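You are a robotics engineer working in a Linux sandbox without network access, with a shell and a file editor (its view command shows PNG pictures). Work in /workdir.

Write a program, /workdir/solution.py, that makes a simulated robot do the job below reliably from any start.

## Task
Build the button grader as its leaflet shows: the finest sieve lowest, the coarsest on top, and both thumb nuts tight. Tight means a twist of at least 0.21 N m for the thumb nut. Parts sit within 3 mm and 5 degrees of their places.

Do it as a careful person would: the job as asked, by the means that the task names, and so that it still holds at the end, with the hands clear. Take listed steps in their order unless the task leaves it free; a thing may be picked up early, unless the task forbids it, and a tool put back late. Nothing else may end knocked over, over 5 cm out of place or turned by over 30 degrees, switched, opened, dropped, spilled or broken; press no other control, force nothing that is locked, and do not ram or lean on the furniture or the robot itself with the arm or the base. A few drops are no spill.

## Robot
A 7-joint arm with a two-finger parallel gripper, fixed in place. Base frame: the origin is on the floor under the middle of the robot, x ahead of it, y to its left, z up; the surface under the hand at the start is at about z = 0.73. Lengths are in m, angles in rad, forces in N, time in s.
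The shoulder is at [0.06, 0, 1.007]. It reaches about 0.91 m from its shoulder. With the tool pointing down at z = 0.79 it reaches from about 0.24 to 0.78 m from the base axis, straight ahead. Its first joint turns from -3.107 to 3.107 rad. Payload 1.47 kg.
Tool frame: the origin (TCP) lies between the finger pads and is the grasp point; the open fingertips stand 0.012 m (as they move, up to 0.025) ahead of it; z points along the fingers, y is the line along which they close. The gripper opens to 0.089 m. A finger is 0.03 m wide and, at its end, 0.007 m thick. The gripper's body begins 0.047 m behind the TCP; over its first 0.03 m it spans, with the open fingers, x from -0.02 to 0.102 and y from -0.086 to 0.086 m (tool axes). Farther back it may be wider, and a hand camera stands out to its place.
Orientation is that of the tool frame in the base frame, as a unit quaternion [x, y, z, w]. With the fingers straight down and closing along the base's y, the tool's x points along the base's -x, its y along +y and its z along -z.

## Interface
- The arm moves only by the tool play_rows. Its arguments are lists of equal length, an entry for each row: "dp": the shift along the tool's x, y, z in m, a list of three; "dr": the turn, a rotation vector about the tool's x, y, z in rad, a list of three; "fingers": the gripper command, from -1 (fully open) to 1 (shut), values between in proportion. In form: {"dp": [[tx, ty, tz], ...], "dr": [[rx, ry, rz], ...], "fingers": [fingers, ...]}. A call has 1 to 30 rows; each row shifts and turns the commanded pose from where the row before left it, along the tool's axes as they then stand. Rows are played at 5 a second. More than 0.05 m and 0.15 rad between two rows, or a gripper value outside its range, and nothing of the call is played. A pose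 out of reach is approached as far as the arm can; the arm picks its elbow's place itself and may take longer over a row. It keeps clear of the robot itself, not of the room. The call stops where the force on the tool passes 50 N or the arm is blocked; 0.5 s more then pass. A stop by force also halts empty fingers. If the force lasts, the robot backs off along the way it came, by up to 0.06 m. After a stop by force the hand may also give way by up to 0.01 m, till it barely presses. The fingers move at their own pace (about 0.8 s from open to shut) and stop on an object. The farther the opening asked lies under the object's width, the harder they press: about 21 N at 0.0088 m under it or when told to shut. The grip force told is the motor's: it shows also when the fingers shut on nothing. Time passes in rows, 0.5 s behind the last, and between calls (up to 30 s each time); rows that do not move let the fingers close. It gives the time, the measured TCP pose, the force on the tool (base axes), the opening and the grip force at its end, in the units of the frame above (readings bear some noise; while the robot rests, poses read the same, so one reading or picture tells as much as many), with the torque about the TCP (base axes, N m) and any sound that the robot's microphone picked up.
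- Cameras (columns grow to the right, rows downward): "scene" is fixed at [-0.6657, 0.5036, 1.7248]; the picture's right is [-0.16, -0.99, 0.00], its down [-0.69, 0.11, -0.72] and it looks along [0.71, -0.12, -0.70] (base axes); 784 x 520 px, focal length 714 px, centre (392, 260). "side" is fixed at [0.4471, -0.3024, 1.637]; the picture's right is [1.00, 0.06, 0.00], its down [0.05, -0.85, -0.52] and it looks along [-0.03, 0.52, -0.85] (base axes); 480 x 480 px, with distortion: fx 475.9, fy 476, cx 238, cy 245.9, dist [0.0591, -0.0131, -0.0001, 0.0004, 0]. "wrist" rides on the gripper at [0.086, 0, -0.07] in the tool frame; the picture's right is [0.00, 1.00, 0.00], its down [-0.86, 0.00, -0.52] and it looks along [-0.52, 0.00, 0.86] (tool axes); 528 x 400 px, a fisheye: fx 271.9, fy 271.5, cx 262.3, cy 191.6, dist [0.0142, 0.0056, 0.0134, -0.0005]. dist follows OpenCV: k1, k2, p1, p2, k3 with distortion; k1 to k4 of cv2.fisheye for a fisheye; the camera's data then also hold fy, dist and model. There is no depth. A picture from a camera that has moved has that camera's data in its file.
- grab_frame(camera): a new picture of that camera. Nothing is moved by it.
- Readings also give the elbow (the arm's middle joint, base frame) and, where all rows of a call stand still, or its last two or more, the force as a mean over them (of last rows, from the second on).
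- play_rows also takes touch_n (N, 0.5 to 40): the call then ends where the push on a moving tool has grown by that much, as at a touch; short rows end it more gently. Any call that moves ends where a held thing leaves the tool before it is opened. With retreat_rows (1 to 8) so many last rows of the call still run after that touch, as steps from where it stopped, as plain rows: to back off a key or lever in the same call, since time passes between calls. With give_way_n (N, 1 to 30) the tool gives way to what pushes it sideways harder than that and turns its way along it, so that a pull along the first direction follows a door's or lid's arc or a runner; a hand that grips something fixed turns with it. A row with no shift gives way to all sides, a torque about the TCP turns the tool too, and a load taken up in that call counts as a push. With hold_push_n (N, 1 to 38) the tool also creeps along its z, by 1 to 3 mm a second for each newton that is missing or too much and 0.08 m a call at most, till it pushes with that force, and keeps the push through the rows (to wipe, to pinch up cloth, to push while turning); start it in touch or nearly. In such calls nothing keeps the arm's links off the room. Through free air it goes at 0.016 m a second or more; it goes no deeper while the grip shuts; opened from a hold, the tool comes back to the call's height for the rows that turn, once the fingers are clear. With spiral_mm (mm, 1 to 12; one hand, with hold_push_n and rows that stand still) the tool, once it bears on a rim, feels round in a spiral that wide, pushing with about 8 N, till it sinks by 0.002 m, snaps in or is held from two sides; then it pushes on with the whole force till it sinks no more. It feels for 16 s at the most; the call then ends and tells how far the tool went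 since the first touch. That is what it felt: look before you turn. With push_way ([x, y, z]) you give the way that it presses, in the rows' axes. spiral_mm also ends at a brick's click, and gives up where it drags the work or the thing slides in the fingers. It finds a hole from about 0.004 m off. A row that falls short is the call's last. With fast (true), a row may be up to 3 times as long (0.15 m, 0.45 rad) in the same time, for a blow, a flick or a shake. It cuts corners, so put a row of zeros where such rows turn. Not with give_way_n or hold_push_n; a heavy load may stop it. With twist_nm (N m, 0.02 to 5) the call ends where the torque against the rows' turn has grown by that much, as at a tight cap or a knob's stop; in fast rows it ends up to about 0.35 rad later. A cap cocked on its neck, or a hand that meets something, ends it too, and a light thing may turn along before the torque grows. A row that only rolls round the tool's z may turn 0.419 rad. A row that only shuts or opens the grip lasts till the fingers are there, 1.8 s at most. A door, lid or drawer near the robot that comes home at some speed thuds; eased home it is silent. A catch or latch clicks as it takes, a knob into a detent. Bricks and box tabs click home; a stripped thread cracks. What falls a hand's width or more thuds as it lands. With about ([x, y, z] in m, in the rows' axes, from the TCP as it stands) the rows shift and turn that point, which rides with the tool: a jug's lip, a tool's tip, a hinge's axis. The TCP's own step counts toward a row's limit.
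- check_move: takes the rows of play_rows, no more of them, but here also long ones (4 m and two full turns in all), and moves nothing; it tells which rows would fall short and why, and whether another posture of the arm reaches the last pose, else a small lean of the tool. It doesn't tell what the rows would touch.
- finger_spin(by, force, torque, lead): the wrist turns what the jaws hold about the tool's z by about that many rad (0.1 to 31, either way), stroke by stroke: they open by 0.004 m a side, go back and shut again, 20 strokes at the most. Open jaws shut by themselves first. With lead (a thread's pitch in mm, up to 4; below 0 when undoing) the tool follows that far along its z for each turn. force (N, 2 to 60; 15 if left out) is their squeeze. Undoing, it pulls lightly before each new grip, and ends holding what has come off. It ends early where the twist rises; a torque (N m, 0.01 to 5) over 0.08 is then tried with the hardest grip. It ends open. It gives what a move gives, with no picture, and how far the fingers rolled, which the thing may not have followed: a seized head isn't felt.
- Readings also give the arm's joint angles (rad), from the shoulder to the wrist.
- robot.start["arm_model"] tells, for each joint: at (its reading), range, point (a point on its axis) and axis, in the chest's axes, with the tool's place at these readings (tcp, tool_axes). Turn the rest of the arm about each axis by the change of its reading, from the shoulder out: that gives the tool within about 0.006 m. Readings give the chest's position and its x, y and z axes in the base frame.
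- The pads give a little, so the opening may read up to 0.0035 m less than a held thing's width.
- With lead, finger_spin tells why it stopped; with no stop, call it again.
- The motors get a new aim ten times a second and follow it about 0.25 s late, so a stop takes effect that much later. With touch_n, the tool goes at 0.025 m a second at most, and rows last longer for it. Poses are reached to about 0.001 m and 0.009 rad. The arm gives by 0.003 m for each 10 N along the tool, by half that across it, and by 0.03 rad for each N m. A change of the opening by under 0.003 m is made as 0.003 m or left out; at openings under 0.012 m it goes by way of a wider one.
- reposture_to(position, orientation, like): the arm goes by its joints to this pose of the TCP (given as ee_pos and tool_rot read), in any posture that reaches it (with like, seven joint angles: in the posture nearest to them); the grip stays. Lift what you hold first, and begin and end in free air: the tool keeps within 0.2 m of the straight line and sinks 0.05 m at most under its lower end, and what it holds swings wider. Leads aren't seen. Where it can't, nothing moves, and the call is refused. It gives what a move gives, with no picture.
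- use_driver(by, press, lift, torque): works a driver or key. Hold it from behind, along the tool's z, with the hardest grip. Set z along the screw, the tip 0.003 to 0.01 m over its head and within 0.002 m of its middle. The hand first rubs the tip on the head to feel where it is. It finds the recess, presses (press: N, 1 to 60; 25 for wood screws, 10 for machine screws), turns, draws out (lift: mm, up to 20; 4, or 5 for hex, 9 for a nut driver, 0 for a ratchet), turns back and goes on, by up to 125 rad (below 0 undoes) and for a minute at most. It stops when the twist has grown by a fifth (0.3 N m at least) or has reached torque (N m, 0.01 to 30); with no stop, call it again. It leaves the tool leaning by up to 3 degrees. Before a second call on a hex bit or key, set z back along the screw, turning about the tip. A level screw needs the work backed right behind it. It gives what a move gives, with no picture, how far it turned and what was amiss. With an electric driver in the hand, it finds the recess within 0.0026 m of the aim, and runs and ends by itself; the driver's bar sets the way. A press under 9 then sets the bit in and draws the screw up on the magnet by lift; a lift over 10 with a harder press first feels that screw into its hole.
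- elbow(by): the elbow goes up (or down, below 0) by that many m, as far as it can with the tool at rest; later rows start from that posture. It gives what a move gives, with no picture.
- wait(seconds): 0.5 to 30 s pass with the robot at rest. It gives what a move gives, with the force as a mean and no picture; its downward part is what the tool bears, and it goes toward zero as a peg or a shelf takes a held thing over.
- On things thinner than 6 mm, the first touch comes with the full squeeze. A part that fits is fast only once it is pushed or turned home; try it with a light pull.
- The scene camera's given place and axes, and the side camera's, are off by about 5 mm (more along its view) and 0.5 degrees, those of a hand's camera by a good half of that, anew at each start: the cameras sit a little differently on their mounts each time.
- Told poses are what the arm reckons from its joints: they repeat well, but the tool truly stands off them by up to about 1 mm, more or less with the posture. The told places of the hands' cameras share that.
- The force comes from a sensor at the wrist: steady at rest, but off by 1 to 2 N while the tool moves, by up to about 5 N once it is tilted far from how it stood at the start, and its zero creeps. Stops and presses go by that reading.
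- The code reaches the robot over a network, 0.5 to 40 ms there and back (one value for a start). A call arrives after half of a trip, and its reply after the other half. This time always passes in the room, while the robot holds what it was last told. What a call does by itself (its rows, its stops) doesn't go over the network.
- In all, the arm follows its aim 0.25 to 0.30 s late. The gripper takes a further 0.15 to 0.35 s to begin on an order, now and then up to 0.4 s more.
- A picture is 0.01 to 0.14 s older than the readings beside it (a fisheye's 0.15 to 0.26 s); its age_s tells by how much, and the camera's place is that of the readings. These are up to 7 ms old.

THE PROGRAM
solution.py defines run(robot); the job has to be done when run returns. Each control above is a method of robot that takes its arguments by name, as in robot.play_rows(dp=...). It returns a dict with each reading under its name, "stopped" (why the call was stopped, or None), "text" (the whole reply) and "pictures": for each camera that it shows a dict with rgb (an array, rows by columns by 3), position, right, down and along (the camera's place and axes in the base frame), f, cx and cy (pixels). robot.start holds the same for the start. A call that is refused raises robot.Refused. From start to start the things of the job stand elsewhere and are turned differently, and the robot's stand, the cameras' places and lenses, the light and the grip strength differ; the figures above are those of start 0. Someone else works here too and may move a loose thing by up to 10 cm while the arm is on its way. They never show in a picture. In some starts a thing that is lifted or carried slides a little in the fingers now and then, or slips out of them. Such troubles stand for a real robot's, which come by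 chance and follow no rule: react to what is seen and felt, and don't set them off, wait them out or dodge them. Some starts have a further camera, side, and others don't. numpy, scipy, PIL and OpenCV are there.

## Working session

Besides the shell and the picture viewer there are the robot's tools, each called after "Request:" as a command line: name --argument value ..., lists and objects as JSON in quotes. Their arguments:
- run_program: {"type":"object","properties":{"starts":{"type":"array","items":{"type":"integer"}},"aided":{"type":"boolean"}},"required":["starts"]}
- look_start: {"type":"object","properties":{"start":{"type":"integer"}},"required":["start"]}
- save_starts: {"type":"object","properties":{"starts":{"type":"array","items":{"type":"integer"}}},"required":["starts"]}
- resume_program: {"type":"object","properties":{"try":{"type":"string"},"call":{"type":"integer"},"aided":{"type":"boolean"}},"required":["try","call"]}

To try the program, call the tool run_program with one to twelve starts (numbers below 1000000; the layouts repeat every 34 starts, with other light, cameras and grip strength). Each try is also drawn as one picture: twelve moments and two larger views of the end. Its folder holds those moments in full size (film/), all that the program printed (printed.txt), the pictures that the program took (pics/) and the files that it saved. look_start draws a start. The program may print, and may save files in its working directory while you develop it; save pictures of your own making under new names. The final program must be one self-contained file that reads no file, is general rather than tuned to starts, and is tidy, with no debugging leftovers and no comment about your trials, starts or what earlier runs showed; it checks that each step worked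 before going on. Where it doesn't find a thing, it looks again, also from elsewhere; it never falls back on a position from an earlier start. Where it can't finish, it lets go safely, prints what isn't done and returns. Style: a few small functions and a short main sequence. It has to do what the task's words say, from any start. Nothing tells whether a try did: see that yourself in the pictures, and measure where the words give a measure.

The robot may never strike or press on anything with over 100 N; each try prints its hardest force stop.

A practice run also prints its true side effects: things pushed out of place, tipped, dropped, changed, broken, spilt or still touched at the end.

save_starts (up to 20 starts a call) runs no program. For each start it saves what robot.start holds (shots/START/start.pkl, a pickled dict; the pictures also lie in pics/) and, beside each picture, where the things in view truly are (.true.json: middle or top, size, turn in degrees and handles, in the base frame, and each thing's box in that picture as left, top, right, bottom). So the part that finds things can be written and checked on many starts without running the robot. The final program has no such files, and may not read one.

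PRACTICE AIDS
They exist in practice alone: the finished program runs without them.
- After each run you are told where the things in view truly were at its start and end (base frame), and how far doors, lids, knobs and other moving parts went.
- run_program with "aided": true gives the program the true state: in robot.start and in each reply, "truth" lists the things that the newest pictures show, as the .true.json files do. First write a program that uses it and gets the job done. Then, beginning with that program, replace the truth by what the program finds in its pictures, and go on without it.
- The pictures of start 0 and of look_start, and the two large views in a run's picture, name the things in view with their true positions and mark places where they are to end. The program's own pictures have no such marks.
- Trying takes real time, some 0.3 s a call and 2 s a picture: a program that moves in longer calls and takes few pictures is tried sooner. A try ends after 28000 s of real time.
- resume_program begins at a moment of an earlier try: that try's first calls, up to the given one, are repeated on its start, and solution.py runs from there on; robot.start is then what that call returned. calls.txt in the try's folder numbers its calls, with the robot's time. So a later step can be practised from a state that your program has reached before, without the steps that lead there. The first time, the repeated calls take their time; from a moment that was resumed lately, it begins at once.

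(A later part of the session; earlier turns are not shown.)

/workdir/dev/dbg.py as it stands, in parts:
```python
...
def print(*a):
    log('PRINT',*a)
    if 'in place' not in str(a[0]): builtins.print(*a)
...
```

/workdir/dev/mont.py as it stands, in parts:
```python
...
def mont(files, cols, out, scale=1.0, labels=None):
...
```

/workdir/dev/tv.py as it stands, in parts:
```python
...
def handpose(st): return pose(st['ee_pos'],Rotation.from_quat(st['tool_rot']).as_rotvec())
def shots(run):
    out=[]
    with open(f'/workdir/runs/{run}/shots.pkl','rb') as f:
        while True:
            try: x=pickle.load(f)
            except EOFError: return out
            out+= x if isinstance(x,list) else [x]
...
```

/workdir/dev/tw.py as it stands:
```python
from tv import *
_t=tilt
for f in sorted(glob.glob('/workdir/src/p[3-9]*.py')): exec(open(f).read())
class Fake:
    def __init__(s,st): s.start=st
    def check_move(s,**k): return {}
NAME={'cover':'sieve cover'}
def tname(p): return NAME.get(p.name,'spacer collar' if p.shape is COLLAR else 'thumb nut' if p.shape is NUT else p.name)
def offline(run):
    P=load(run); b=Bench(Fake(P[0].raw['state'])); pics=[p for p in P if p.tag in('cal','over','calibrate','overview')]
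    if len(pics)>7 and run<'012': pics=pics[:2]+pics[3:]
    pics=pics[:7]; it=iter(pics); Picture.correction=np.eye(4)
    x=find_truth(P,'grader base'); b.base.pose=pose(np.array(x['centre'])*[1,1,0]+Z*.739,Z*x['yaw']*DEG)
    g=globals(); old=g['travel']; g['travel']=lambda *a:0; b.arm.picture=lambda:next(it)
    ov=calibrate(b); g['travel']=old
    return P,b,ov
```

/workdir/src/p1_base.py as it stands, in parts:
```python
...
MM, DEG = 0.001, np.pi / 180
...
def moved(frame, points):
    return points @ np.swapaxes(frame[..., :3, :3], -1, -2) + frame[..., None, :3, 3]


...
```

```bash
cd /workdir/runs/012_start0; grep -v "     q " log.txt | cut -c1-230 | head -120
```

```text
[c24 p8 cpu10] calibrate fix [ 1.8 -0.6 -0.3 -0.2 -0.5 -0.2] leaflet True
[c24 p8 cpu11] find_grader at [389.3 388.9 739. ] tilt 0.0 yaw -45.1 | err [   0.3   -0.1 -107. ] ttilt 0 tyaw -45.0
[c24 p8 cpu32] survey 
      catch pan at [710.4 203.5 748.1] tilt 12.5 yaw 0.3 | err [ 1.4 -2.5 -4.9] ttilt 0 tyaw 129.0
      blue sieve at [112.7 384.3 753.7] tilt 1.5 yaw 0.1 | err [ 0.7 -0.7  0.7] ttilt 0 tyaw -42.0
      green sieve at [538.1 275.1 753.5] tilt 1.8 yaw -0.0 | err [ 1.1 -0.9  0.5] ttilt 0 tyaw -45.0
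      yellow sieve at [181.8 632.1 754.9] tilt 1.2 yaw 0.0 | err [ 1.8 -0.9  1.9] ttilt 0 tyaw -45.0
      orange sieve at [375.2 149.4 755.2] tilt 3.6 yaw -0.5 | err [ 0.2 -0.6  2.2] ttilt 0 tyaw -41.0
      red sieve at [276.3 537.4 752. ] tilt 5.8 yaw 0.1 | err [ 0.3  0.4 -1. ] ttilt 0 tyaw -45.0
      cover at [ 27.  531.9 752.9] tilt 0.8 yaw -0.0 | err [ 2.  -0.1 -0.1] ttilt 0 tyaw 173.0
      clamp bar at [279.5 279.1 759.2] tilt 5.3 yaw -45.1 | err [0.5 0.1 1.2] ttilt 0 tyaw -45.0
      right collar at [576.5 185.8 750. ] tilt 0.0 yaw 0.0 | err [-0.5 -1.2  3. ] ttilt 0 tyaw -44.0
      left collar at [525.  109.9 750. ] tilt 0.0 yaw 0.0 | err [-1.  -0.1  3. ] ttilt 0 tyaw -31.0
      right thumb nut at [579.4 -44.1 750. ] tilt 0.0 yaw 0.0 | err [-0.6  5.9 10. ] ttilt 0 tyaw 28.0
      left thumb nut at [629.3 111.4 750. ] tilt 0.0 yaw 0.0 | err [ 0.3 -0.6  1. ] ttilt 0 tyaw -105.0
[c30 p10 cpu36] examine catch pan at [708.5 205.9 753. ] tilt 0.0 yaw 60.0 | err [-0.5 -0.1  0. ] ttilt 0 tyaw 129.0
[c37 p11 cpu37]    play_rows {'touch_n': 5} stopped: None pos [721.7 158.6 775.4] F [ 0.3  0.  -0.2] Mz 0.010 w 25.5 t 88.2 
[c38 p11 cpu37] close_on catch pan at [708.5 205.5 753.3] tilt 0.2 yaw 60.2 | err [-0.5 -0.5  0.3] ttilt 0 tyaw 129.0 part-in-hand [ -0.4 -48.7  22.2] lean 0.0 w 5.5 hand lean 0
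[c40 p12 cpu37] measure_grip catch pan at [709.7 205.  793.1] tilt 0.2 yaw 60.2 | err [-0.3 -0.   0.1] ttilt 0 tyaw 128.0 part-in-hand [  0.4 -47.9  22.1] lean 0.3 w 5.5
[c43 p13 cpu37] measure_grip catch pan at [301.1 299.7 790.4] tilt 0.1 yaw 0.1 | err [ 0.1 -0.3  0.4] ttilt 1 tyaw 68.0 part-in-hand [  0.7 -48.   21.8] lean 0.5 w 5.5
[c43 p13 cpu38] find_grader at [390.6 390.9 739. ] tilt 0.0 yaw -44.0 | err [   1.6    1.9 -107. ] ttilt 0 tyaw -45.0
[c46 p14 cpu39] measure_grip catch pan at [390.3 389.7 790.4] tilt 0.4 yaw 1.1 | err [ 0.3 -0.3  0.4] ttilt 1 tyaw 69.0 part-in-hand [  0.1 -47.7  22.1] lean 0.4 w 5.5
[c46 p14 cpu39] find_grader at [388.9 388.6 739. ] tilt 0.0 yaw -44.7 | err [  -0.1   -0.4 -107. ] ttilt 0 tyaw -45.0
[c49 p14 cpu39]    play_rows {'touch_n': 3} stopped: stopped in row 6: the force on the tool changed by as much as was asked; the commanded pose now lies on the row's line, as far along as the tool got pos [355.8 355.  791.5] F [0
[c49 p14 cpu39] lower 
[c53 p15 cpu41] find_grader at [389.3 389.  739. ] tilt 0.0 yaw -45.1 | err [   0.3   -0.  -107. ] ttilt 0 tyaw -45.0
[c53 p15 cpu41] confirm catch pan True off [ 0.2  0.3  0.5  0.3 -0.3 45.2] at [389.6 389.1 769.5] tilt 0.4 yaw 0.1 | err [0.6 0.1 0.5] ttilt 0 tyaw 68.0
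[c53 p15 cpu41] PRINT catch pan: in place
[c59 p17 cpu44] label_turn 1.5707963267948966
[c59 p17 cpu44] examine blue sieve at [112.4 384.5 753. ] tilt 0.0 yaw -42.5 | err [ 0.4 -0.5  0. ] ttilt 0 tyaw -42.0
[c66 p18 cpu45]    play_rows {'touch_n': 5} stopped: None pos [ 78.5 348.6 776.7] F [ 0.7  0.4 -0.2] Mz 0.020 w 24.8 t 133.7 
[c67 p18 cpu45] close_on blue sieve at [111.2 384.7 754.4] tilt 0.3 yaw -42.2 | err [-0.8 -0.3  1.4] ttilt 0 tyaw -42.0 part-in-hand [-0.1 48.7 22.3] lean 0.0 w 5.5 hand lean 0
[c69 p19 cpu46] measure_grip blue sieve at [111.1 383.6 794. ] tilt 0.6 yaw -42.2 | err [ 0.1 -0.4  1. ] ttilt 0 tyaw -42.0 part-in-hand [-0.4 47.9 22.4] lean 1.0 w 5.5
[c72 p20 cpu46] measure_grip blue sieve at [300.5 301.  810.9] tilt 0.0 yaw -45.0 | err [0.5 0.  0.9] ttilt 1 tyaw -45.0 part-in-hand [ 0.2 48.  22.6] lean 0.9 w 5.5
[c72 p20 cpu46] find_grader at [390.1 389.7 739. ] tilt 0.0 yaw -45.6 | err [   1.1    0.7 -107. ] ttilt 0 tyaw -45.0
[c75 p21 cpu47] measure_grip blue sieve at [390.2 390.3 810.5] tilt 0.3 yaw -45.7 | err [0.2 0.3 1.5] ttilt 1 tyaw -45.0 part-in-hand [-0.2 48.  22.4] lean 1.0 w 5.5
[c75 p21 cpu48] find_grader at [389.2 388.8 739. ] tilt 0.0 yaw -45.1 | err [   0.2   -0.2 -107. ] ttilt 0 tyaw -45.0
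[c79 p21 cpu48]    play_rows {'touch_n': 3} stopped: stopped in row 6: the force on the tool changed by as much as was asked; the commanded pose now lies on the row's line, as far along as the tool got pos [355.8 355.8 813.9] F [0
[c79 p21 cpu48] lower 
[c83 p22 cpu49] find_grader at [389.3 388.9 739. ] tilt 0.0 yaw -45.2 | err [   0.3   -0.1 -107. ] ttilt 0 tyaw -45.0
[c83 p22 cpu49] confirm blue sieve True off [ 0.3  0.7  0.6  0.1 -0.5  0.1] at [389.9 389.2 790.6] tilt 0.5 yaw -45.1 | err [0.9 0.2 0.6] ttilt 0 tyaw -45.0
[c83 p22 cpu49] PRINT blue sieve: in place
[c90 p24 cpu52] label_turn 0.0
[c90 p24 cpu52] examine green sieve at [537.5 276.1 753. ] tilt 0.0 yaw -45.0 | err [0.5 0.1 0. ] ttilt 0 tyaw -45.0
[c97 p25 cpu53]    play_rows {'touch_n': 5} stopped: None pos [561.4 316.7 776.4] F [ 0.5 -0.5  0. ] Mz 0.000 w 24.8 t 176.4 
[c98 p25 cpu53] close_on green sieve at [536.5 274.9 752.6] tilt 0.0 yaw -45.1 | err [-0.5 -1.1 -0.4] ttilt 0 tyaw -45.0 part-in-hand [-0.4 48.7 23. ] lean 0.0 w 5.3 hand lean 0
[c100 p26 cpu53] measure_grip green sieve at [536.1 276.1 793. ] tilt 1.0 yaw -45.1 | err [-0.9 -0.9  0. ] ttilt 0 tyaw -46.0 part-in-hand [-1.  47.8 22.8] lean 1.1 w 5.3
[c103 p27 cpu53] measure_grip green sieve at [300.7 299.9 832.5] tilt 0.4 yaw -45.0 | err [-0.3 -1.1  0.5] ttilt 1 tyaw -45.0 part-in-hand [-0.8 47.4 22.3] lean 0.7 w 5.3
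[c103 p27 cpu54] find_grader at [389.6 388.8 739. ] tilt 0.0 yaw -45.1 | err [   0.6   -0.2 -107. ] ttilt 0 tyaw -45.0
[c106 p28 cpu55] measure_grip green sieve at [389.5 387.4 831.3] tilt 0.3 yaw -45.2 | err [-0.5 -0.6  0.3] ttilt 1 tyaw -45.0 part-in-hand [-1.2 47.8 22.6] lean 0.7 w 5.3
[c106 p28 cpu55] find_grader at [388.8 388.1 739. ] tilt 0.0 yaw -45.0 | err [  -0.2   -0.9 -107. ] ttilt 0 tyaw -45.0
[c109 p28 cpu55]    play_rows {'touch_n': 3} stopped: stopped in row 6: the force on the tool changed by as much as was asked; the commanded pose now lies on the row's line, as far along as the tool got pos [413.9 428.7 834. ] F [
[c109 p28 cpu55] lower 
[c113 p29 cpu57] find_grader at [389.2 387.9 739. ] tilt 0.0 yaw -45.0 | err [   0.2   -1.1 -107. ] ttilt 0 tyaw -45.0
[c113 p29 cpu57] confirm green sieve True off [ 1.1  1.   0.7  0.1 -0.4 -0.1] at [390.7 387.8 811.7] tilt 0.4 yaw -45.2 | err [ 0.7 -1.2  0.7] ttilt 0 tyaw -45.0
[c113 p29 cpu57] PRINT green sieve: in place
[c119 p31 cpu60] label_turn 1.5707963267948966
[c119 p31 cpu60] examine yellow sieve at [181.6 632.6 753. ] tilt 0.0 yaw -45.0 | err [ 1.6 -0.4  0. ] ttilt 0 tyaw -45.0
[c126 p32 cpu61]    play_rows {'touch_n': 5} stopped: None pos [228.9 633.1 775. ] F [-0.2  0.4  0.2] Mz 0.010 w 24.8 t 223.0 
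[c127 p32 cpu61] close_on yellow sieve at [180.1 633.2 754.3] tilt 0.2 yaw -45.2 | err [0.1 0.2 1.3] ttilt 0 tyaw -45.0 part-in-hand [  0.  -48.7  21.9] lean 0.0 w 5.5 hand lean 0
[c129 p33 cpu61] measure_grip yellow sieve at [181.7 633.5 793.2] tilt 0.5 yaw -45.2 | err [ 0.7 -0.5  1.2] ttilt 0 tyaw -46.0 part-in-hand [ -0.1 -47.5  22.6] lean 0.4 w 5.5
[c132 p34 cpu61] measure_grip yellow sieve at [300.7 300.2 853.6] tilt 0.3 yaw -45.1 | err [-0.3  0.2  0.6] ttilt 0 tyaw -46.0 part-in-hand [  0.4 -47.3  22.5] lean 0.1 w 5.5
[c132 p34 cpu62] find_grader at [389.8 388.3 739. ] tilt 0.0 yaw -45.0 | err [   0.8   -0.7 -107. ] ttilt 0 tyaw -45.0
[c135 p35 cpu62] measure_grip yellow sieve at [389.4 388.5 852.8] tilt 0.1 yaw -45.2 | err [ 0.4 -0.5  0.8] ttilt 0 tyaw -46.0 part-in-hand [  0.2 -47.2  22.6] lean 0.3 w 5.5
[c135 p35 cpu63] find_grader at [388.  388.5 739. ] tilt 0.0 yaw -45.1 | err [  -1.    -0.5 -107. ] ttilt 0 tyaw -45.0
[c140 p35 cpu63]    play_rows {} stopped: stopped in row 2: the force on the tool passed its limit at 52 N (the readings are from after the stop); the commanded pose is now the measured one pos [437.4 390.4 871.1] F [-2.   0.9  2.
[c142 p35 cpu63]    play_rows {'touch_n': 3} stopped: stopped in row 2: the force on the tool changed by as much as was asked; the commanded pose now lies on the row's line, as far along as the tool got pos [436.7 389.  870.7] F [
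[c148 p35 cpu63]    play_rows {} stopped: stopped in row 2: the force on the tool passed its limit at 57 N (the readings are from after the stop); the commanded pose is now the measured one pos [438.6 389.  870.6] F [-2.   0.   2.
[c150 p35 cpu63]    play_rows {'touch_n': 3} stopped: stopped in row 2: the force on the tool changed by as much as was asked; the commanded pose now lies on the row's line, as far along as the tool got pos [438.4 388.9 870.5] F [
[c157 p35 cpu63]    play_rows {} stopped: stopped in row 2: the force on the tool passed its limit at 52 N (the readings are from after the stop); the commanded pose is now the measured one pos [437.6 388.4 870.2] F [0.2 1.2 0. ] 
[c158 p35 cpu63]    play_rows {'touch_n': 3} stopped: stopped in row 1: the force on the tool changed by as much as was asked; the commanded pose now lies on the row's line, as far along as the tool got pos [437.9 388.7 870.3] F [
[c165 p35 cpu63]    play_rows {} stopped: stopped in row 2: the force on the tool passed its limit at 52 N (the readings are from after the stop); the commanded pose is now the measured one pos [437.6 390.1 870.6] F [ 0.1  1.8 -0.
[c166 p35 cpu63]    play_rows {'touch_n': 3} stopped: stopped in row 2: the force on the tool changed by as much as was asked; the commanded pose now lies on the row's line, as far along as the tool got pos [437.9 389.7 870.7] F [
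[c173 p35 cpu63]    play_rows {} stopped: stopped in row 2: the force on the tool passed its limit at 52 N (the readings are from after the stop); the commanded pose is now the measured one pos [439.  388.7 870.5] F [0.9 1.1 0.3] 
[c174 p35 cpu63]    play_rows {'touch_n': 3} stopped: stopped in row 1: the force on the tool changed by as much as was asked; the commanded pose now lies on the row's line, as far along as the tool got pos [438.7 389.2 870.4] F [
[c181 p35 cpu63]    play_rows {} stopped: stopped in row 2: the arm was blocked (hand on something outside); the commanded pose is now the measured one pos [437.8 390.1 871. ] F [ 0.   1.1 -0.1] Mz 0.010 w 5.5 t 281.2 
[c182 p35 cpu63]    play_rows {'touch_n': 3} stopped: stopped in row 2: the force on the tool changed by as much as was asked; the commanded pose now lies on the row's line, as far along as the tool got pos [438.5 390.2 870.6] F [
[c189 p35 cpu63]    play_rows {} stopped: stopped in row 2: the force on the tool passed its limit at 53 N (the readings are from after the stop); the commanded pose is now the measured one pos [439.2 390.7 870.7] F [-1.3  0.2  2.
[c190 p35 cpu63]    play_rows {'touch_n': 3} stopped: stopped in row 2: the force on the tool changed by as much as was asked; the commanded pose now lies on the row's line, as far along as the tool got pos [439.  390.8 870.8] F [
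[c197 p35 cpu63]    play_rows {} stopped: stopped in row 2: the force on the tool passed its limit at 54 N (the readings are from after the stop); the commanded pose is now the measured one pos [438.8 391.7 870.7] F [-0.5  0.6  0.
[c198 p35 cpu63]    play_rows {'touch_n': 3} stopped: stopped in row 2: the force on the tool changed by as much as was asked; the commanded pose now lies on the row's line, as far along as the tool got pos [439.3 391.4 870.7] F [
[c206 p35 cpu64]    play_rows {'touch_n': 3} stopped: stopped in row 2: the force on the tool passed its limit at 53 N (the readings are from after the stop); the commanded pose is now the measured one pos [438.6 388.2 870.5] F [-
[c213 p35 cpu64]    play_rows {} stopped: stopped in row 2: the force on the tool passed its limit at 54 N (the readings are from after the stop); the commanded pose is now the measured one pos [436.5 391.  870.7] F [0.1 0.9 0.1] 
[c214 p35 cpu64]    play_rows {'touch_n': 3} stopped: stopped in row 2: the force on the tool changed by as much as was asked; the commanded pose now lies on the row's line, as far along as the tool got pos [437.2 389.9 870.8] F [
[c221 p35 cpu64]    play_rows {} stopped: stopped in row 2: the force on the tool passed its limit at 53 N (the readings are from after the stop); the commanded pose is now the measured one pos [440.4 388.1 870.6] F [1.8 0.3 2.1] 
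[c222 p35 cpu64]    play_rows {'touch_n': 3} stopped: stopped in row 1: the force on the tool changed by as much as was asked; the commanded pose now lies on the row's line, as far along as the tool got pos [439.7 388.7 870.6] F [
[c229 p35 cpu64]    play_rows {} stopped: stopped in row 2: the force on the tool passed its limit at 52 N (the readings are from after the stop); the commanded pose is now the measured one pos [436.4 389.3 870.9] F [-0.4  1.1  1.
[c230 p35 cpu64]    play_rows {'touch_n': 3} stopped: stopped in row 2: the force on the tool changed by as much as was asked; the commanded pose now lies on the row's line, as far along as the tool got pos [436.9 389.  870.8] F [
[c236 p35 cpu64]    play_rows {} stopped: stopped in row 2: the force on the tool passed its limit at 55 N (the readings are from after the stop); the commanded pose is now the measured one pos [440.4 390.7 870.6] F [0.3 1.8 0.2] 
[c238 p35 cpu64]    play_rows {'touch_n': 3} stopped: stopped in row 2: the force on the tool changed by as much as was asked; the commanded pose now lies on the row's line, as far along as the tool got pos [439.1 391.1 870.7] F [
[c239 p35 cpu64] lower TROUBLE it doesn't go onto its seat
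[c239 p35 cpu64] PRINT yellow sieve: it doesn't go onto its seat
[c243 p35 cpu64]    play_rows {'touch_n': 3} stopped: stopped in row 8: the force on the tool changed by as much as was asked; the commanded pose now lies on the row's line, as far along as the tool got pos [143.  602.6 777.8] F [
[c246 p35 cpu64] set_down 
[c246 p35 cpu64] recover 
[c252 p37 cpu67] label_turn None
[c255 p38 cpu70] label_turn None
[c258 p39 cpu75] label_turn None
[c261 p40 cpu81] label_turn None
[c264 p41 cpu88] label_turn 4.71238898038469
[c264 p41 cpu88] examine yellow sieve at [141.9 650.8 753. ] tilt 0.0 yaw -137.5 | err [ 0.9 -0.2  0. ] ttilt 0 tyaw -137.0
[c271 p42 cpu89]    play_rows {'touch_n': 5} stopped: None pos [ 92.9 652.5 775.9] F [0.4 0.5 0.2] Mz 0.020 w 24.8 t 407.5 
[c272 p42 cpu89] close_on yellow sieve at [141.5 650.2 754. ] tilt 0.2 yaw -137.5 | err [ 0.5 -0.8  1. ] ttilt 0 tyaw -137.0 part-in-hand [-0.2 48.7 21.8] lean 0.0 w 5.5 hand lean 0
[c274 p43 cpu89] measure_grip yellow sieve at [139.7 651.2 795. ] tilt 0.4 yaw -137.4 | err [0.7 0.2 1. ] ttilt 0 tyaw -137.0 part-in-hand [ 0.4 47.5 21.4] lean 0.4 w 5.5
[c277 p43 cpu89]    play_rows {'touch_n': 3} stopped: stopped in row 8: the force on the tool changed by as much as was asked; the commanded pose now lies on the row's line, as far along as the tool got pos [130.2 605.  776. ] F [
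[c280 p43 cpu89] set_down 
[c286 p45 cpu92] label_turn 3.141592653589793
[c286 p45 cpu92] examine yellow sieve at [143.3 651.4 753. ] tilt 0.0 yaw -60.0 | err [1.3 0.4 0. ] ttilt 0 tyaw -60.0
[c293 p46 cpu92]    play_rows {'touch_n': 5} stopped: None pos [189.9 637.1 775.2] F [ 0.4 -0.5  0.6] Mz 0.020 w 24.8 t 441.7 
[c294 p46 cpu92] close_on yellow sieve at [143.3 650.7 753. ] tilt 0.2 yaw -60.1 | err [ 1.3 -0.3 -0. ] ttilt 0 tyaw -60.0 part-in-hand [  1.  -48.7  22.2] lean 0.0 w 5.5 hand lean 0
[c296 p47 cpu93] measure_grip yellow sieve at [143.7 649.7 793. ] tilt 0.4 yaw -60.0 | err [ 0.7 -0.3  0. ] ttilt 0 tyaw -59.0 part-in-hand [  0.4 -47.9  22.1] lean 0.4 w 5.5
[c299 p48 cpu93] measure_grip yellow sieve at [300.4 299.5 852.9] tilt 0.2 yaw -45.3 | err [ 0.4 -0.5  0.9] ttilt 0 tyaw -45.0 part-in-hand [  0.8 -47.7  21.7] lean 0.3 w 5.5
[c299 p48 cpu94] find_grader at [389.1 388.4 739. ] tilt 0.0 yaw -45.2 | err [   0.1   -0.6 -107. ] ttilt 0 tyaw -45.0
[c302 p49 cpu94] measure_grip yellow sieve at [390.2 387.3 851.7] tilt 0.4 yaw -45.2 | err [ 0.2 -0.7  0.7] ttilt 0 tyaw -45.0 part-in-hand [  0.6 -47.4  21.6] lean 0.2 w 5.5
[c302 p49 cpu95] find_grader at [388.  388.1 739. ] tilt 0.0 yaw -45.3 | err [  -1.    -0.9 -107. ] ttilt 0 tyaw -45.0
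[c306 p49 cpu95]    play_rows {} stopped: stopped in row 2: the force on the tool passed its limit at 51 N (the readings are from after the stop); the commanded pose is now the measured one pos [438.5 388.1 870.9] F [-0.1  1.2  1.
[c309 p49 cpu95]    play_rows {'touch_n': 3} stopped: stopped in row 3: the force on the tool changed by as much as was asked; the commanded pose now lies on the row's line, as far along as the tool got pos [438.3 387.4 870.7] F [
[c315 p49 cpu95]    play_rows {} stopped: stopped in row 2: the force on the tool passed its limit at 55 N (the readings are from after the stop); the commanded pose is now the measured one pos [438.6 389.8 870.9] F [-1.9 -0.9  4.
[c317 p49 cpu95]    play_rows {'touch_n': 3} stopped: stopped in row 2: the force on the tool changed by as much as was asked; the commanded pose now lies on the row's line, as far along as the tool got pos [437.3 388.1 870.8] F [
[c324 p49 cpu95]    play_rows {} stopped: stopped in row 2: the force on the tool passed its limit at 54 N (the readings are from after the stop); the commanded pose is now the measured one pos [438.  387.9 870.5] F [0.  0.4 0. ] 
```

```bash
cd /workdir/runs/012_start0; grep -v "     q \|play_rows" log.txt | cut -c1-200 | awk 'NR>75' | grep -v "find_grader\|label_turn\|recover\|in place" | grep -v "^      " | sed -n 18,100p
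```

```text
[c503 p71 cpu157] measure_grip yellow sieve at [389.4 388.9 852. ] tilt 2.4 yaw -45.8 | err [-0.6 -2.1  7. ] ttilt 0 tyaw -44.0 part-in-hand [-0.2 45.8 22.6] lean 2.9 w 5.5
[c607 p71 cpu158] lower TROUBLE it doesn't go onto its seat
[c607 p71 cpu158] PRINT yellow sieve: it doesn't go onto its seat
[c614 p71 cpu159] set_down 
[c620 p73 cpu162] examine yellow sieve at [145.3 652.7 753. ] tilt 0.0 yaw -57.5 | err [1.3 0.7 0. ] ttilt 0 tyaw -58.0
[c628 p74 cpu163] close_on yellow sieve at [145.7 652.  753.2] tilt 0.1 yaw -57.7 | err [1.7 0.  0.2] ttilt 0 tyaw -58.0 part-in-hand [  0.6 -48.7  22.6] lean 0.0 w 5.5 hand lean 0
[c630 p75 cpu163] measure_grip yellow sieve at [146.1 651.8 793.1] tilt 0.4 yaw -57.7 | err [ 0.1 -0.2  0.1] ttilt 0 tyaw -57.0 part-in-hand [  0.5 -47.8  22.7] lean 0.5 w 5.5
[c633 p76 cpu163] measure_grip yellow sieve at [300.  301.5 853.4] tilt 0.1 yaw -46.0 | err [-0.  -0.5  0.4] ttilt 0 tyaw -46.0 part-in-hand [  0.2 -47.5  22.6] lean 0.2 w 5.5
[c636 p77 cpu164] measure_grip yellow sieve at [389.  387.  852.8] tilt 0.4 yaw -44.8 | err [ 1.  -0.   0.8] ttilt 0 tyaw -43.0 part-in-hand [  1.1 -47.   23.5] lean 0.6 w 5.5
[c740 p77 cpu165] lower TROUBLE it doesn't go onto its seat
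[c740 p77 cpu165] PRINT yellow sieve: it doesn't go onto its seat
[c743 p77 cpu166] set_down TROUBLE stopped in row 23: the held thing left the tool; the commanded pose is now the measured one
[c755 p80 cpu179] survey 
[c770 p85 cpu197] examine yellow sieve at [143.7 639.  753. ] tilt 0.0 yaw -127.5 | err [ 0.7 -0.   0. ] ttilt 0 tyaw -128.0
[c778 p86 cpu198] close_on yellow sieve at [143.1 638.6 754.4] tilt 0.2 yaw -127.4 | err [ 0.1 -0.4  1.4] ttilt 0 tyaw -128.0 part-in-hand [ 0.5 48.7 22.6] lean 0.0 w 5.3 hand lean 0
[c780 p87 cpu198] measure_grip yellow sieve at [141.3 638.8 794.1] tilt 0.3 yaw -127.4 | err [ 0.3 -0.2  1.1] ttilt 0 tyaw -128.0 part-in-hand [ 0.4 47.  22.7] lean 0.2 w 5.3
[c783 p88 cpu198] measure_grip yellow sieve at [299.9 297.9 852.3] tilt 0.4 yaw -44.9 | err [-0.1 -0.1  1.3] ttilt 0 tyaw -45.0 part-in-hand [ 0.3 47.5 23. ] lean 0.3 w 5.3
[c786 p89 cpu199] measure_grip yellow sieve at [389.9 388.9 853. ] tilt 0.3 yaw -44.9 | err [-0.1 -0.1  1. ] ttilt 0 tyaw -45.0 part-in-hand [ 0.2 47.4 23.2] lean 0.2 w 5.3
[c788 p89 cpu200] lower 
[c792 p90 cpu201] confirm yellow sieve True off [ 0.  -0.7  1.   0.1  0.2  0.6] at [387.3 386.8 833. ] tilt 0.2 yaw -44.9 | err [-0.7 -0.2  1. ] ttilt 0 tyaw -45.0
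[c799 p92 cpu204] examine orange sieve at [373.7 149.7 753. ] tilt 0.0 yaw -41.5 | err [-0.3 -0.3  0. ] ttilt 0 tyaw -41.0
[c807 p93 cpu205] close_on orange sieve at [373.9 149.6 753.8] tilt 0.1 yaw -41.4 | err [-0.1 -0.4  0.8] ttilt 0 tyaw -41.0 part-in-hand [  0.  -48.7  22.6] lean 0.0 w 5.5 hand lean 0
[c809 p94 cpu205] measure_grip orange sieve at [374.8 148.6 793.6] tilt 0.4 yaw -41.4 | err [-0.2 -0.4  0.6] ttilt 0 tyaw -42.0 part-in-hand [  0.3 -47.9  22.8] lean 0.4 w 5.5
[c812 p95 cpu205] measure_grip orange sieve at [298.7 299.2 874.6] tilt 0.3 yaw -45.1 | err [-0.3  0.2  0.6] ttilt 0 tyaw -45.0 part-in-hand [  0.7 -47.5  22.4] lean 0.4 w 5.5
[c815 p96 cpu206] measure_grip orange sieve at [389.1 387.8 873.9] tilt 0.1 yaw -45.1 | err [ 0.1 -0.2  0.9] ttilt 0 tyaw -45.0 part-in-hand [  0.8 -47.5  22.1] lean 0.3 w 5.5
[c817 p96 cpu207] lower 
[c821 p97 cpu209] confirm orange sieve True off [ 1.   0.7  0.6  0.  -0.2 -0.2] at [389.3 386.5 853.6] tilt 0.2 yaw -45.4 | err [ 0.3 -0.5  0.6] ttilt 0 tyaw -45.0
[c827 p99 cpu211] examine red sieve at [276.1 537.6 753. ] tilt 0.0 yaw -45.0 | err [1.1 0.6 0. ] ttilt 0 tyaw -45.0
[c835 p100 cpu212] close_on red sieve at [274.8 537.8 753.6] tilt 0.1 yaw -44.5 | err [-0.2  0.8  0.6] ttilt 0 tyaw -45.0 part-in-hand [ 2.2 48.7 21.7] lean 0.0 w 5.3 hand lean 0
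[c837 p101 cpu212] measure_grip red sieve at [272.3 536.1 794.2] tilt 0.8 yaw -44.5 | err [0.3 0.1 1.2] ttilt 0 tyaw -46.0 part-in-hand [ 0.3 47.1 21. ] lean 0.8 w 5.3
[c840 p102 cpu213] measure_grip red sieve at [298.5 297.2 894.1] tilt 0.3 yaw -44.7 | err [0.5 0.2 2.1] ttilt 1 tyaw -45.0 part-in-hand [ 0.2 47.2 21.1] lean 0.8 w 5.3
[c843 p103 cpu214] measure_grip red sieve at [388.6 386.4 894.3] tilt 1.0 yaw -44.7 | err [0.6 0.4 1.3] ttilt 1 tyaw -45.0 part-in-hand [ 0.4 46.8 21.7] lean 0.3 w 5.3
[c847 p103 cpu214] lower 
[c851 p104 cpu216] confirm red sieve True off [-0.3  0.1  0.5  0.1  0.1  0.1] at [388.2 387.  874.5] tilt 0.2 yaw -44.9 | err [0.2 0.  0.5] ttilt 0 tyaw -45.0
[c857 p106 cpu217] examine cover at [ 25.  532.3 753. ] tilt 0.0 yaw 0.1 | err [1.  0.3 0. ] ttilt 0 tyaw 173.0
[c865 p107 cpu218] close_on cover at [ 25.3 532.2 753.4] tilt 0.1 yaw 0.0 | err [1.3 0.2 0.4] ttilt 0 tyaw 173.0 part-in-hand [-0.4  0.  23.8] lean 0.0 w 31.2 hand lean 0
[c867 p108 cpu218] measure_grip cover at [ 25.9 531.7 793.6] tilt 0.3 yaw 0.0 | err [0.9 0.7 0.6] ttilt 0 tyaw 173.0 part-in-hand [-0.9  0.3 23.8] lean 0.3 w 31.2
[c870 p109 cpu218] measure_grip cover at [299.6 298.9 917.9] tilt 0.3 yaw -44.8 | err [ 0.6 -0.1 -0.1] ttilt 0 tyaw 125.0 part-in-hand [-0.9 -0.5 21.6] lean 0.0 w 31.2
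[c873 p110 cpu219] measure_grip cover at [389.3 387.1 915.9] tilt 0.8 yaw -45.0 | err [0.3 0.1 0.9] ttilt 0 tyaw 125.0 part-in-hand [-0.7 -0.1 21.4] lean 0.6 w 31.2
[c880 p110 cpu220] lower 
[c884 p111 cpu221] confirm cover True off [-0.2 -0.6  0.4 -0.4 -0.1  0. ] at [387.5 387.1 895.4] tilt 0.5 yaw -44.8 | err [0.5 0.1 0.4] ttilt 0 tyaw 125.0
[c890 p113 cpu223] examine clamp bar at [279.1 278.9 759. ] tilt 0.0 yaw -45.1 | err [ 1.1 -0.1  1. ] ttilt 0 tyaw -45.0
[c898 p114 cpu223] close_on clamp bar at [278.1 279.2 759.4] tilt 0.1 yaw -45.0 | err [0.1 0.2 1.4] ttilt 0 tyaw -45.0 part-in-hand [-0.1  0.  20.7] lean 0.0 w 26.0 hand lean 0
[c900 p115 cpu223] measure_grip clamp bar at [278.1 279.3 799.5] tilt 0.2 yaw -45.1 | err [0.1 0.3 1.5] ttilt 0 tyaw -45.0 part-in-hand [-0.1  0.1 20.9] lean 0.1 w 26.0
[c903 p116 cpu223] measure_grip clamp bar at [366.5 366.6 974.3] tilt 0.7 yaw -44.6 | err [ 0.5 -0.4  1.3] ttilt 0 tyaw -45.0 part-in-hand [-0.1  0.3 20.7] lean 0.8 w 26.0
[c906 p116 cpu224] lower 
[c910 p117 cpu225] confirm clamp bar False off [-0.8  1.2  2.4  5.2  0.8 -0.1] at [388.4 388.2 919.4] tilt 5.2 yaw -45.1 | err [-0.6  1.2  2.4] ttilt 0 tyaw -45.0
[c916 p119 cpu226] examine clamp bar at [389.4 386.4 918.2] tilt 0.0 yaw -45.1 | err [ 0.4 -0.6  1.2] ttilt 0 tyaw -45.0
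[c925 p122 cpu227] examine right collar at [576.  186.8 747. ] tilt 0.0 yaw -150.0 | err [0.  0.8 0. ] ttilt 0 tyaw -44.0
[c933 p123 cpu232] close_on right collar at [575.6 187.1 747.8] tilt 0.4 yaw -149.9 | err [-0.4  1.1  0.8] ttilt 0 tyaw -44.0 part-in-hand [-0.2  0.  18.3] lean 0.0 w 22.0 hand lean 0
[c935 p124 cpu232] measure_grip right collar at [575.7 188.  788.3] tilt 2.1 yaw -149.9 | err [-0.3 -0.   1.3] ttilt 0 tyaw -44.0 part-in-hand [-0.  -0.5 18.3] lean 2.1 w 22.0
[c938 p125 cpu232] measure_grip right collar at [441.1 334.2 973.4] tilt 1.9 yaw -120.1 | err [ 0.1 -0.8  0.4] ttilt 2 tyaw -14.0 part-in-hand [ 0.1 -0.2 18.4] lean 2.1 w 22.0
[c943 p125 cpu233] lower 
[c947 p126 cpu234] confirm right collar True off [  0.3   0.9   2.4  -0.5  -0.  -74.9] at [441.4 335.  934.4] tilt 0.5 yaw -120.0 | err [ 0.4 -0.   2.4] ttilt 0 tyaw -14.0
[c956 p129 cpu235] examine left collar at [525.4 110.1 747. ] tilt 0.0 yaw -89.9 | err [0.4 0.1 0. ] ttilt 0 tyaw -31.0
[c964 p130 cpu239] close_on left collar at [524.9 109.6 747.3] tilt 0.2 yaw -89.8 | err [-0.1 -0.4  0.3] ttilt 0 tyaw -31.0 part-in-hand [-0.8  0.  18.9] lean 0.0 w 21.3 hand lean 0
[c966 p131 cpu239] measure_grip left collar at [525.  109.8 788.4] tilt 0.8 yaw -89.8 | err [ 1.  -0.2  1.4] ttilt 0 tyaw -31.0 part-in-hand [ 0.  -0.1 17.5] lean 1.0 w 21.3
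[c969 p132 cpu240] measure_grip left collar at [337.4 440.1 974. ] tilt 1.2 yaw -45.1 | err [0.4 0.1 1. ] ttilt 1 tyaw 14.0 part-in-hand [ 0.3 -0.2 17.7] lean 2.2 w 21.3
[c984 p132 cpu241] lower 
[c988 p133 cpu242] confirm left collar True off [-1.1  0.1  2.4 -1.1  0.3  0.3] at [335.6 440.  934.4] tilt 1.1 yaw -44.8 | err [0.6 1.  2.4] ttilt 0 tyaw 14.0
[c997 p136 cpu243] examine right thumb nut at [580.1 -51.3 740. ] tilt 0.0 yaw -118.8 | err [ 0.1 -1.3  0. ] ttilt 0 tyaw 28.0
[c1005 p137 cpu245] close_on right thumb nut at [579.3 -52.1 740.2] tilt 0.3 yaw -118.9 | err [-0.7 -2.1  0.2] ttilt 0 tyaw 28.0 part-in-hand [ 0.5  0.  20.1] lean 0.0 w 29.3 hand lean 0
[c1007 p138 cpu245] measure_grip right thumb nut at [579.  -51.8 779.8] tilt 0.8 yaw -119.0 | err [ 0.   0.2 -0.2] ttilt 0 tyaw 29.0 part-in-hand [ 0.1 -0.2 20.4] lean 1.0 w 29.3
[c1009 p138 cpu245] PRINT right thumb nut: stopped in row 5: the held thing left the tool; the commanded pose is now the measured one
[c1021 p141 cpu247] survey 
[c1030 p144 cpu248] examine right thumb nut at [609.9 -69.6 739.9] tilt 179.4 yaw -93.7 | err [-0.1 -0.6 -0.1] ttilt 180 tyaw 66.0
[c1038 p145 cpu250] close_on right thumb nut at [609.3 -71.  740.1] tilt 179.2 yaw -120.6 | err [-0.7 -2.   0.1] ttilt 180 tyaw 66.0 part-in-hand [-1.  -0.  20.7] lean 170.0 w 29.5 hand lean 10
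[c1040 p146 cpu250] measure_grip right thumb nut at [607.4 -70.5 779.3] tilt 176.8 yaw 89.6 | err [-1.6 -0.5 -0.7] ttilt 180 tyaw 66.0 part-in-hand [-2.1 -0.2 21.5] lean 173.0 w 29.5
[c1046 p146 cpu250] set_down 
[c1055 p149 cpu252] examine TROUBLE it isn't where it was seen
[c1055 p149 cpu252] PRINT right thumb nut: it isn't where it was seen; looking again
[c1064 p152 cpu254] survey 
[c1073 p155 cpu255] examine right thumb nut at [627.8 111.8 749. ] tilt 0.0 yaw -149.9 | err [-0.2 -0.2  0. ] ttilt 0 tyaw -105.0
[c1081 p156 cpu257] close_on right thumb nut at [627.8 113.1 749. ] tilt 0.1 yaw -149.5 | err [-0.2  1.1  0. ] ttilt 0 tyaw -105.0 part-in-hand [ 0.1  0.  19.8] lean 0.0 w 30.0 hand lean 0
[c1083 p157 cpu257] measure_grip right thumb nut at [626.7 112.5 787.7] tilt 3.9 yaw -149.5 | err [-0.3 -0.5 -1.3] ttilt 0 tyaw -105.0 part-in-hand [-1.3 -0.2 21.2] lean 4.0 w 30.0
[c1086 p158 cpu257] measure_grip right thumb nut at [440.2 335.3 976.5] tilt 4.4 yaw -119.9 | err [-0.8 -1.7 -1.5] ttilt 3 tyaw -76.0 part-in-hand [-1.8 -0.3 21. ] lean 3.4 w 30.0
[c1100 p158 cpu258] lower 
[c1101 p158 cpu258]    finger_spin {'by': 25, 'force': 15, 'torque': 0.3, 'lead': 1.25} stopped: None pos [440.5 333.9 971.9] F [ 0.2 -0.4 -0.5] Mz 0.030 w 45.2 t 1619.1 
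[c1102 p158 cpu258]    finger_spin {'by': 25, 'force': 15, 'torque': 0.3, 'lead': 1.25} stopped: None pos [440.4 334.1 969.6] F [ 0.   0.1 -0.2] Mz 0.030 w 45.2 t 1681.5 
[c1103 p158 cpu258]    finger_spin {'by': 25, 'force': 15, 'torque': 0.3, 'lead': 1.25} stopped: the twist at the wrist rose to the torque asked for pos [440.5 334.4 968.5] F [-0.2  0.3 -0.3] Mz 0.020
[c1103 p158 cpu258] tighten 
[c1107 p159 cpu259] confirm right thumb nut True off [  0.7  -1.   -1.1   0.2  -2.1 -52.9] at [440.3 333.9 948.9] tilt 2.1 yaw -97.7 | err [ 0.3 -1.1 -1.1] ttilt 0 tyaw -96.0
[c1116 p162 cpu260] examine TROUBLE it isn't where it was seen
```

```bash
cd /workdir/dev; cat > q1.py <<'EOF'
from tw import *
S=shots('012_start0')
for i in (34,48):
    s=S[i]; H=handpose(s['state']); B=s['world']['things'][0][1]
    H[2,3]=0.8707
    print(moved(inv(H)@B,np.array([[74,0,214],[-74,0,214]])*MM)/MM)
EOF
python q1.py; cat mont.py
```

```text
[[-52.13   5.21 -82.4 ]
 [ 52.26 -99.7  -81.8 ]]
[[ -49.56    3.93  -82.59]
 [  54.18 -101.62  -81.71]]
import cv2, numpy as np, sys
def mont(files, cols, out, scale=1.0, labels=None):
    ims=[cv2.imread(f) if isinstance(f,str) else f for f in files]
    h=max(i.shape[0] for i in ims if i is not None); w=max(i.shape[1] for i in ims if i is not None)
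    rows=(len(ims)+cols-1)//cols
    M=np.zeros((rows*h,cols*w,3),np.uint8)
    for k,i in enumerate(ims):
        if i is None: continue
        M[k//cols*h:k//cols*h+i.shape[0],k%cols*w:k%cols*w+i.shape[1]]=i
        if labels: cv2.putText(M,str(labels[k]),(k%cols*w+5,k//cols*h+20),0,0.7,(0,0,255),2)
    if scale!=1: M=cv2.resize(M,None,fx=scale,fy=scale,interpolation=cv2.INTER_AREA if scale<1 else cv2.INTER_CUBIC)
    cv2.imwrite(out,M)
```

```bash
cd /workdir/runs/012_start0; ls; ls film | head -30; sed -n 140,146p calls.txt | cut -c1-400; grep -n "c142 \|c150 \|c158 \|c166 " log.txt | cut -c150-400
```

```text
calls.txt
film
film.png
log.txt
pics
printed.txt
shots.pkl
solution.py
00_0s.png
01_79s.png
02_121s.png
03_195s.png
04_306s.png
05_433s.png
06_659s.png
07_858s.png
08_1059s.png
09_1307s.png
10_1527s.png
11_1855s.png
140 241.6 s play_rows
141 242.5 s play_rows
142 243.5 s play_rows
143 244.6 s play_rows
144 245.5 s play_rows
145 246.5 s play_rows
146 247.4 s play_rows
 now lies on the row's line, as far along as the tool got pos [436.7 389.  870.7] F [0.4 1.2 0.7] Mz 0.030 w 5.5 t 243.5 
 now lies on the row's line, as far along as the tool got pos [438.4 388.9 870.5] F [0.  0.6 0.3] Mz 0.030 w 5.5 t 251.1 
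 now lies on the row's line, as far along as the tool got pos [437.9 388.7 870.3] F [0.  0.6 0.4] Mz 0.000 w 5.5 t 258.6 
 now lies on the row's line, as far along as the tool got pos [437.9 389.7 870.7] F [-0.2  0.9  0.1] Mz 0.000 w 5.5 t 266.4 
```

View /workdir/runs/012_start0/film/04_306s.png

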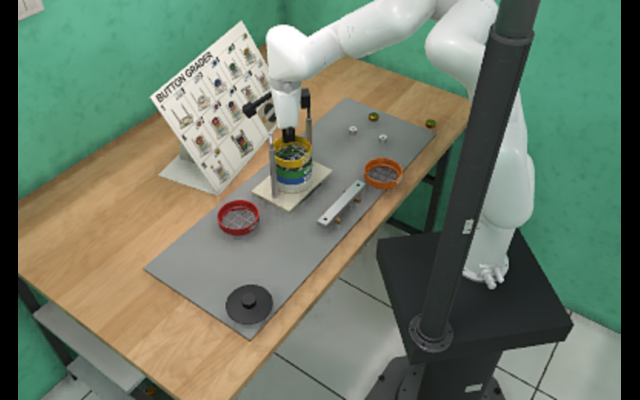

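```bash
cd /workdir/dev; python - <<'EOF'
import cv2,glob
from mont import mont
ims=[]
for f in ['../runs/012_start0/film/04_306s.png','../runs/012_start0/film/06_659s.png']:
    im=cv2.imread(f); ims.append(cv2.resize(im[30:200,210:360],None,fx=4,fy=4,interpolation=cv2.INTER_CUBIC))
im=cv2.imread('../start0/pics/000_side.png'); print(im.shape); ims.append(cv2.resize(im,None,fx=1.4,fy=1.4))
mont(ims,3,'a.png')
EOF
```

```text
(480, 480, 3)
```

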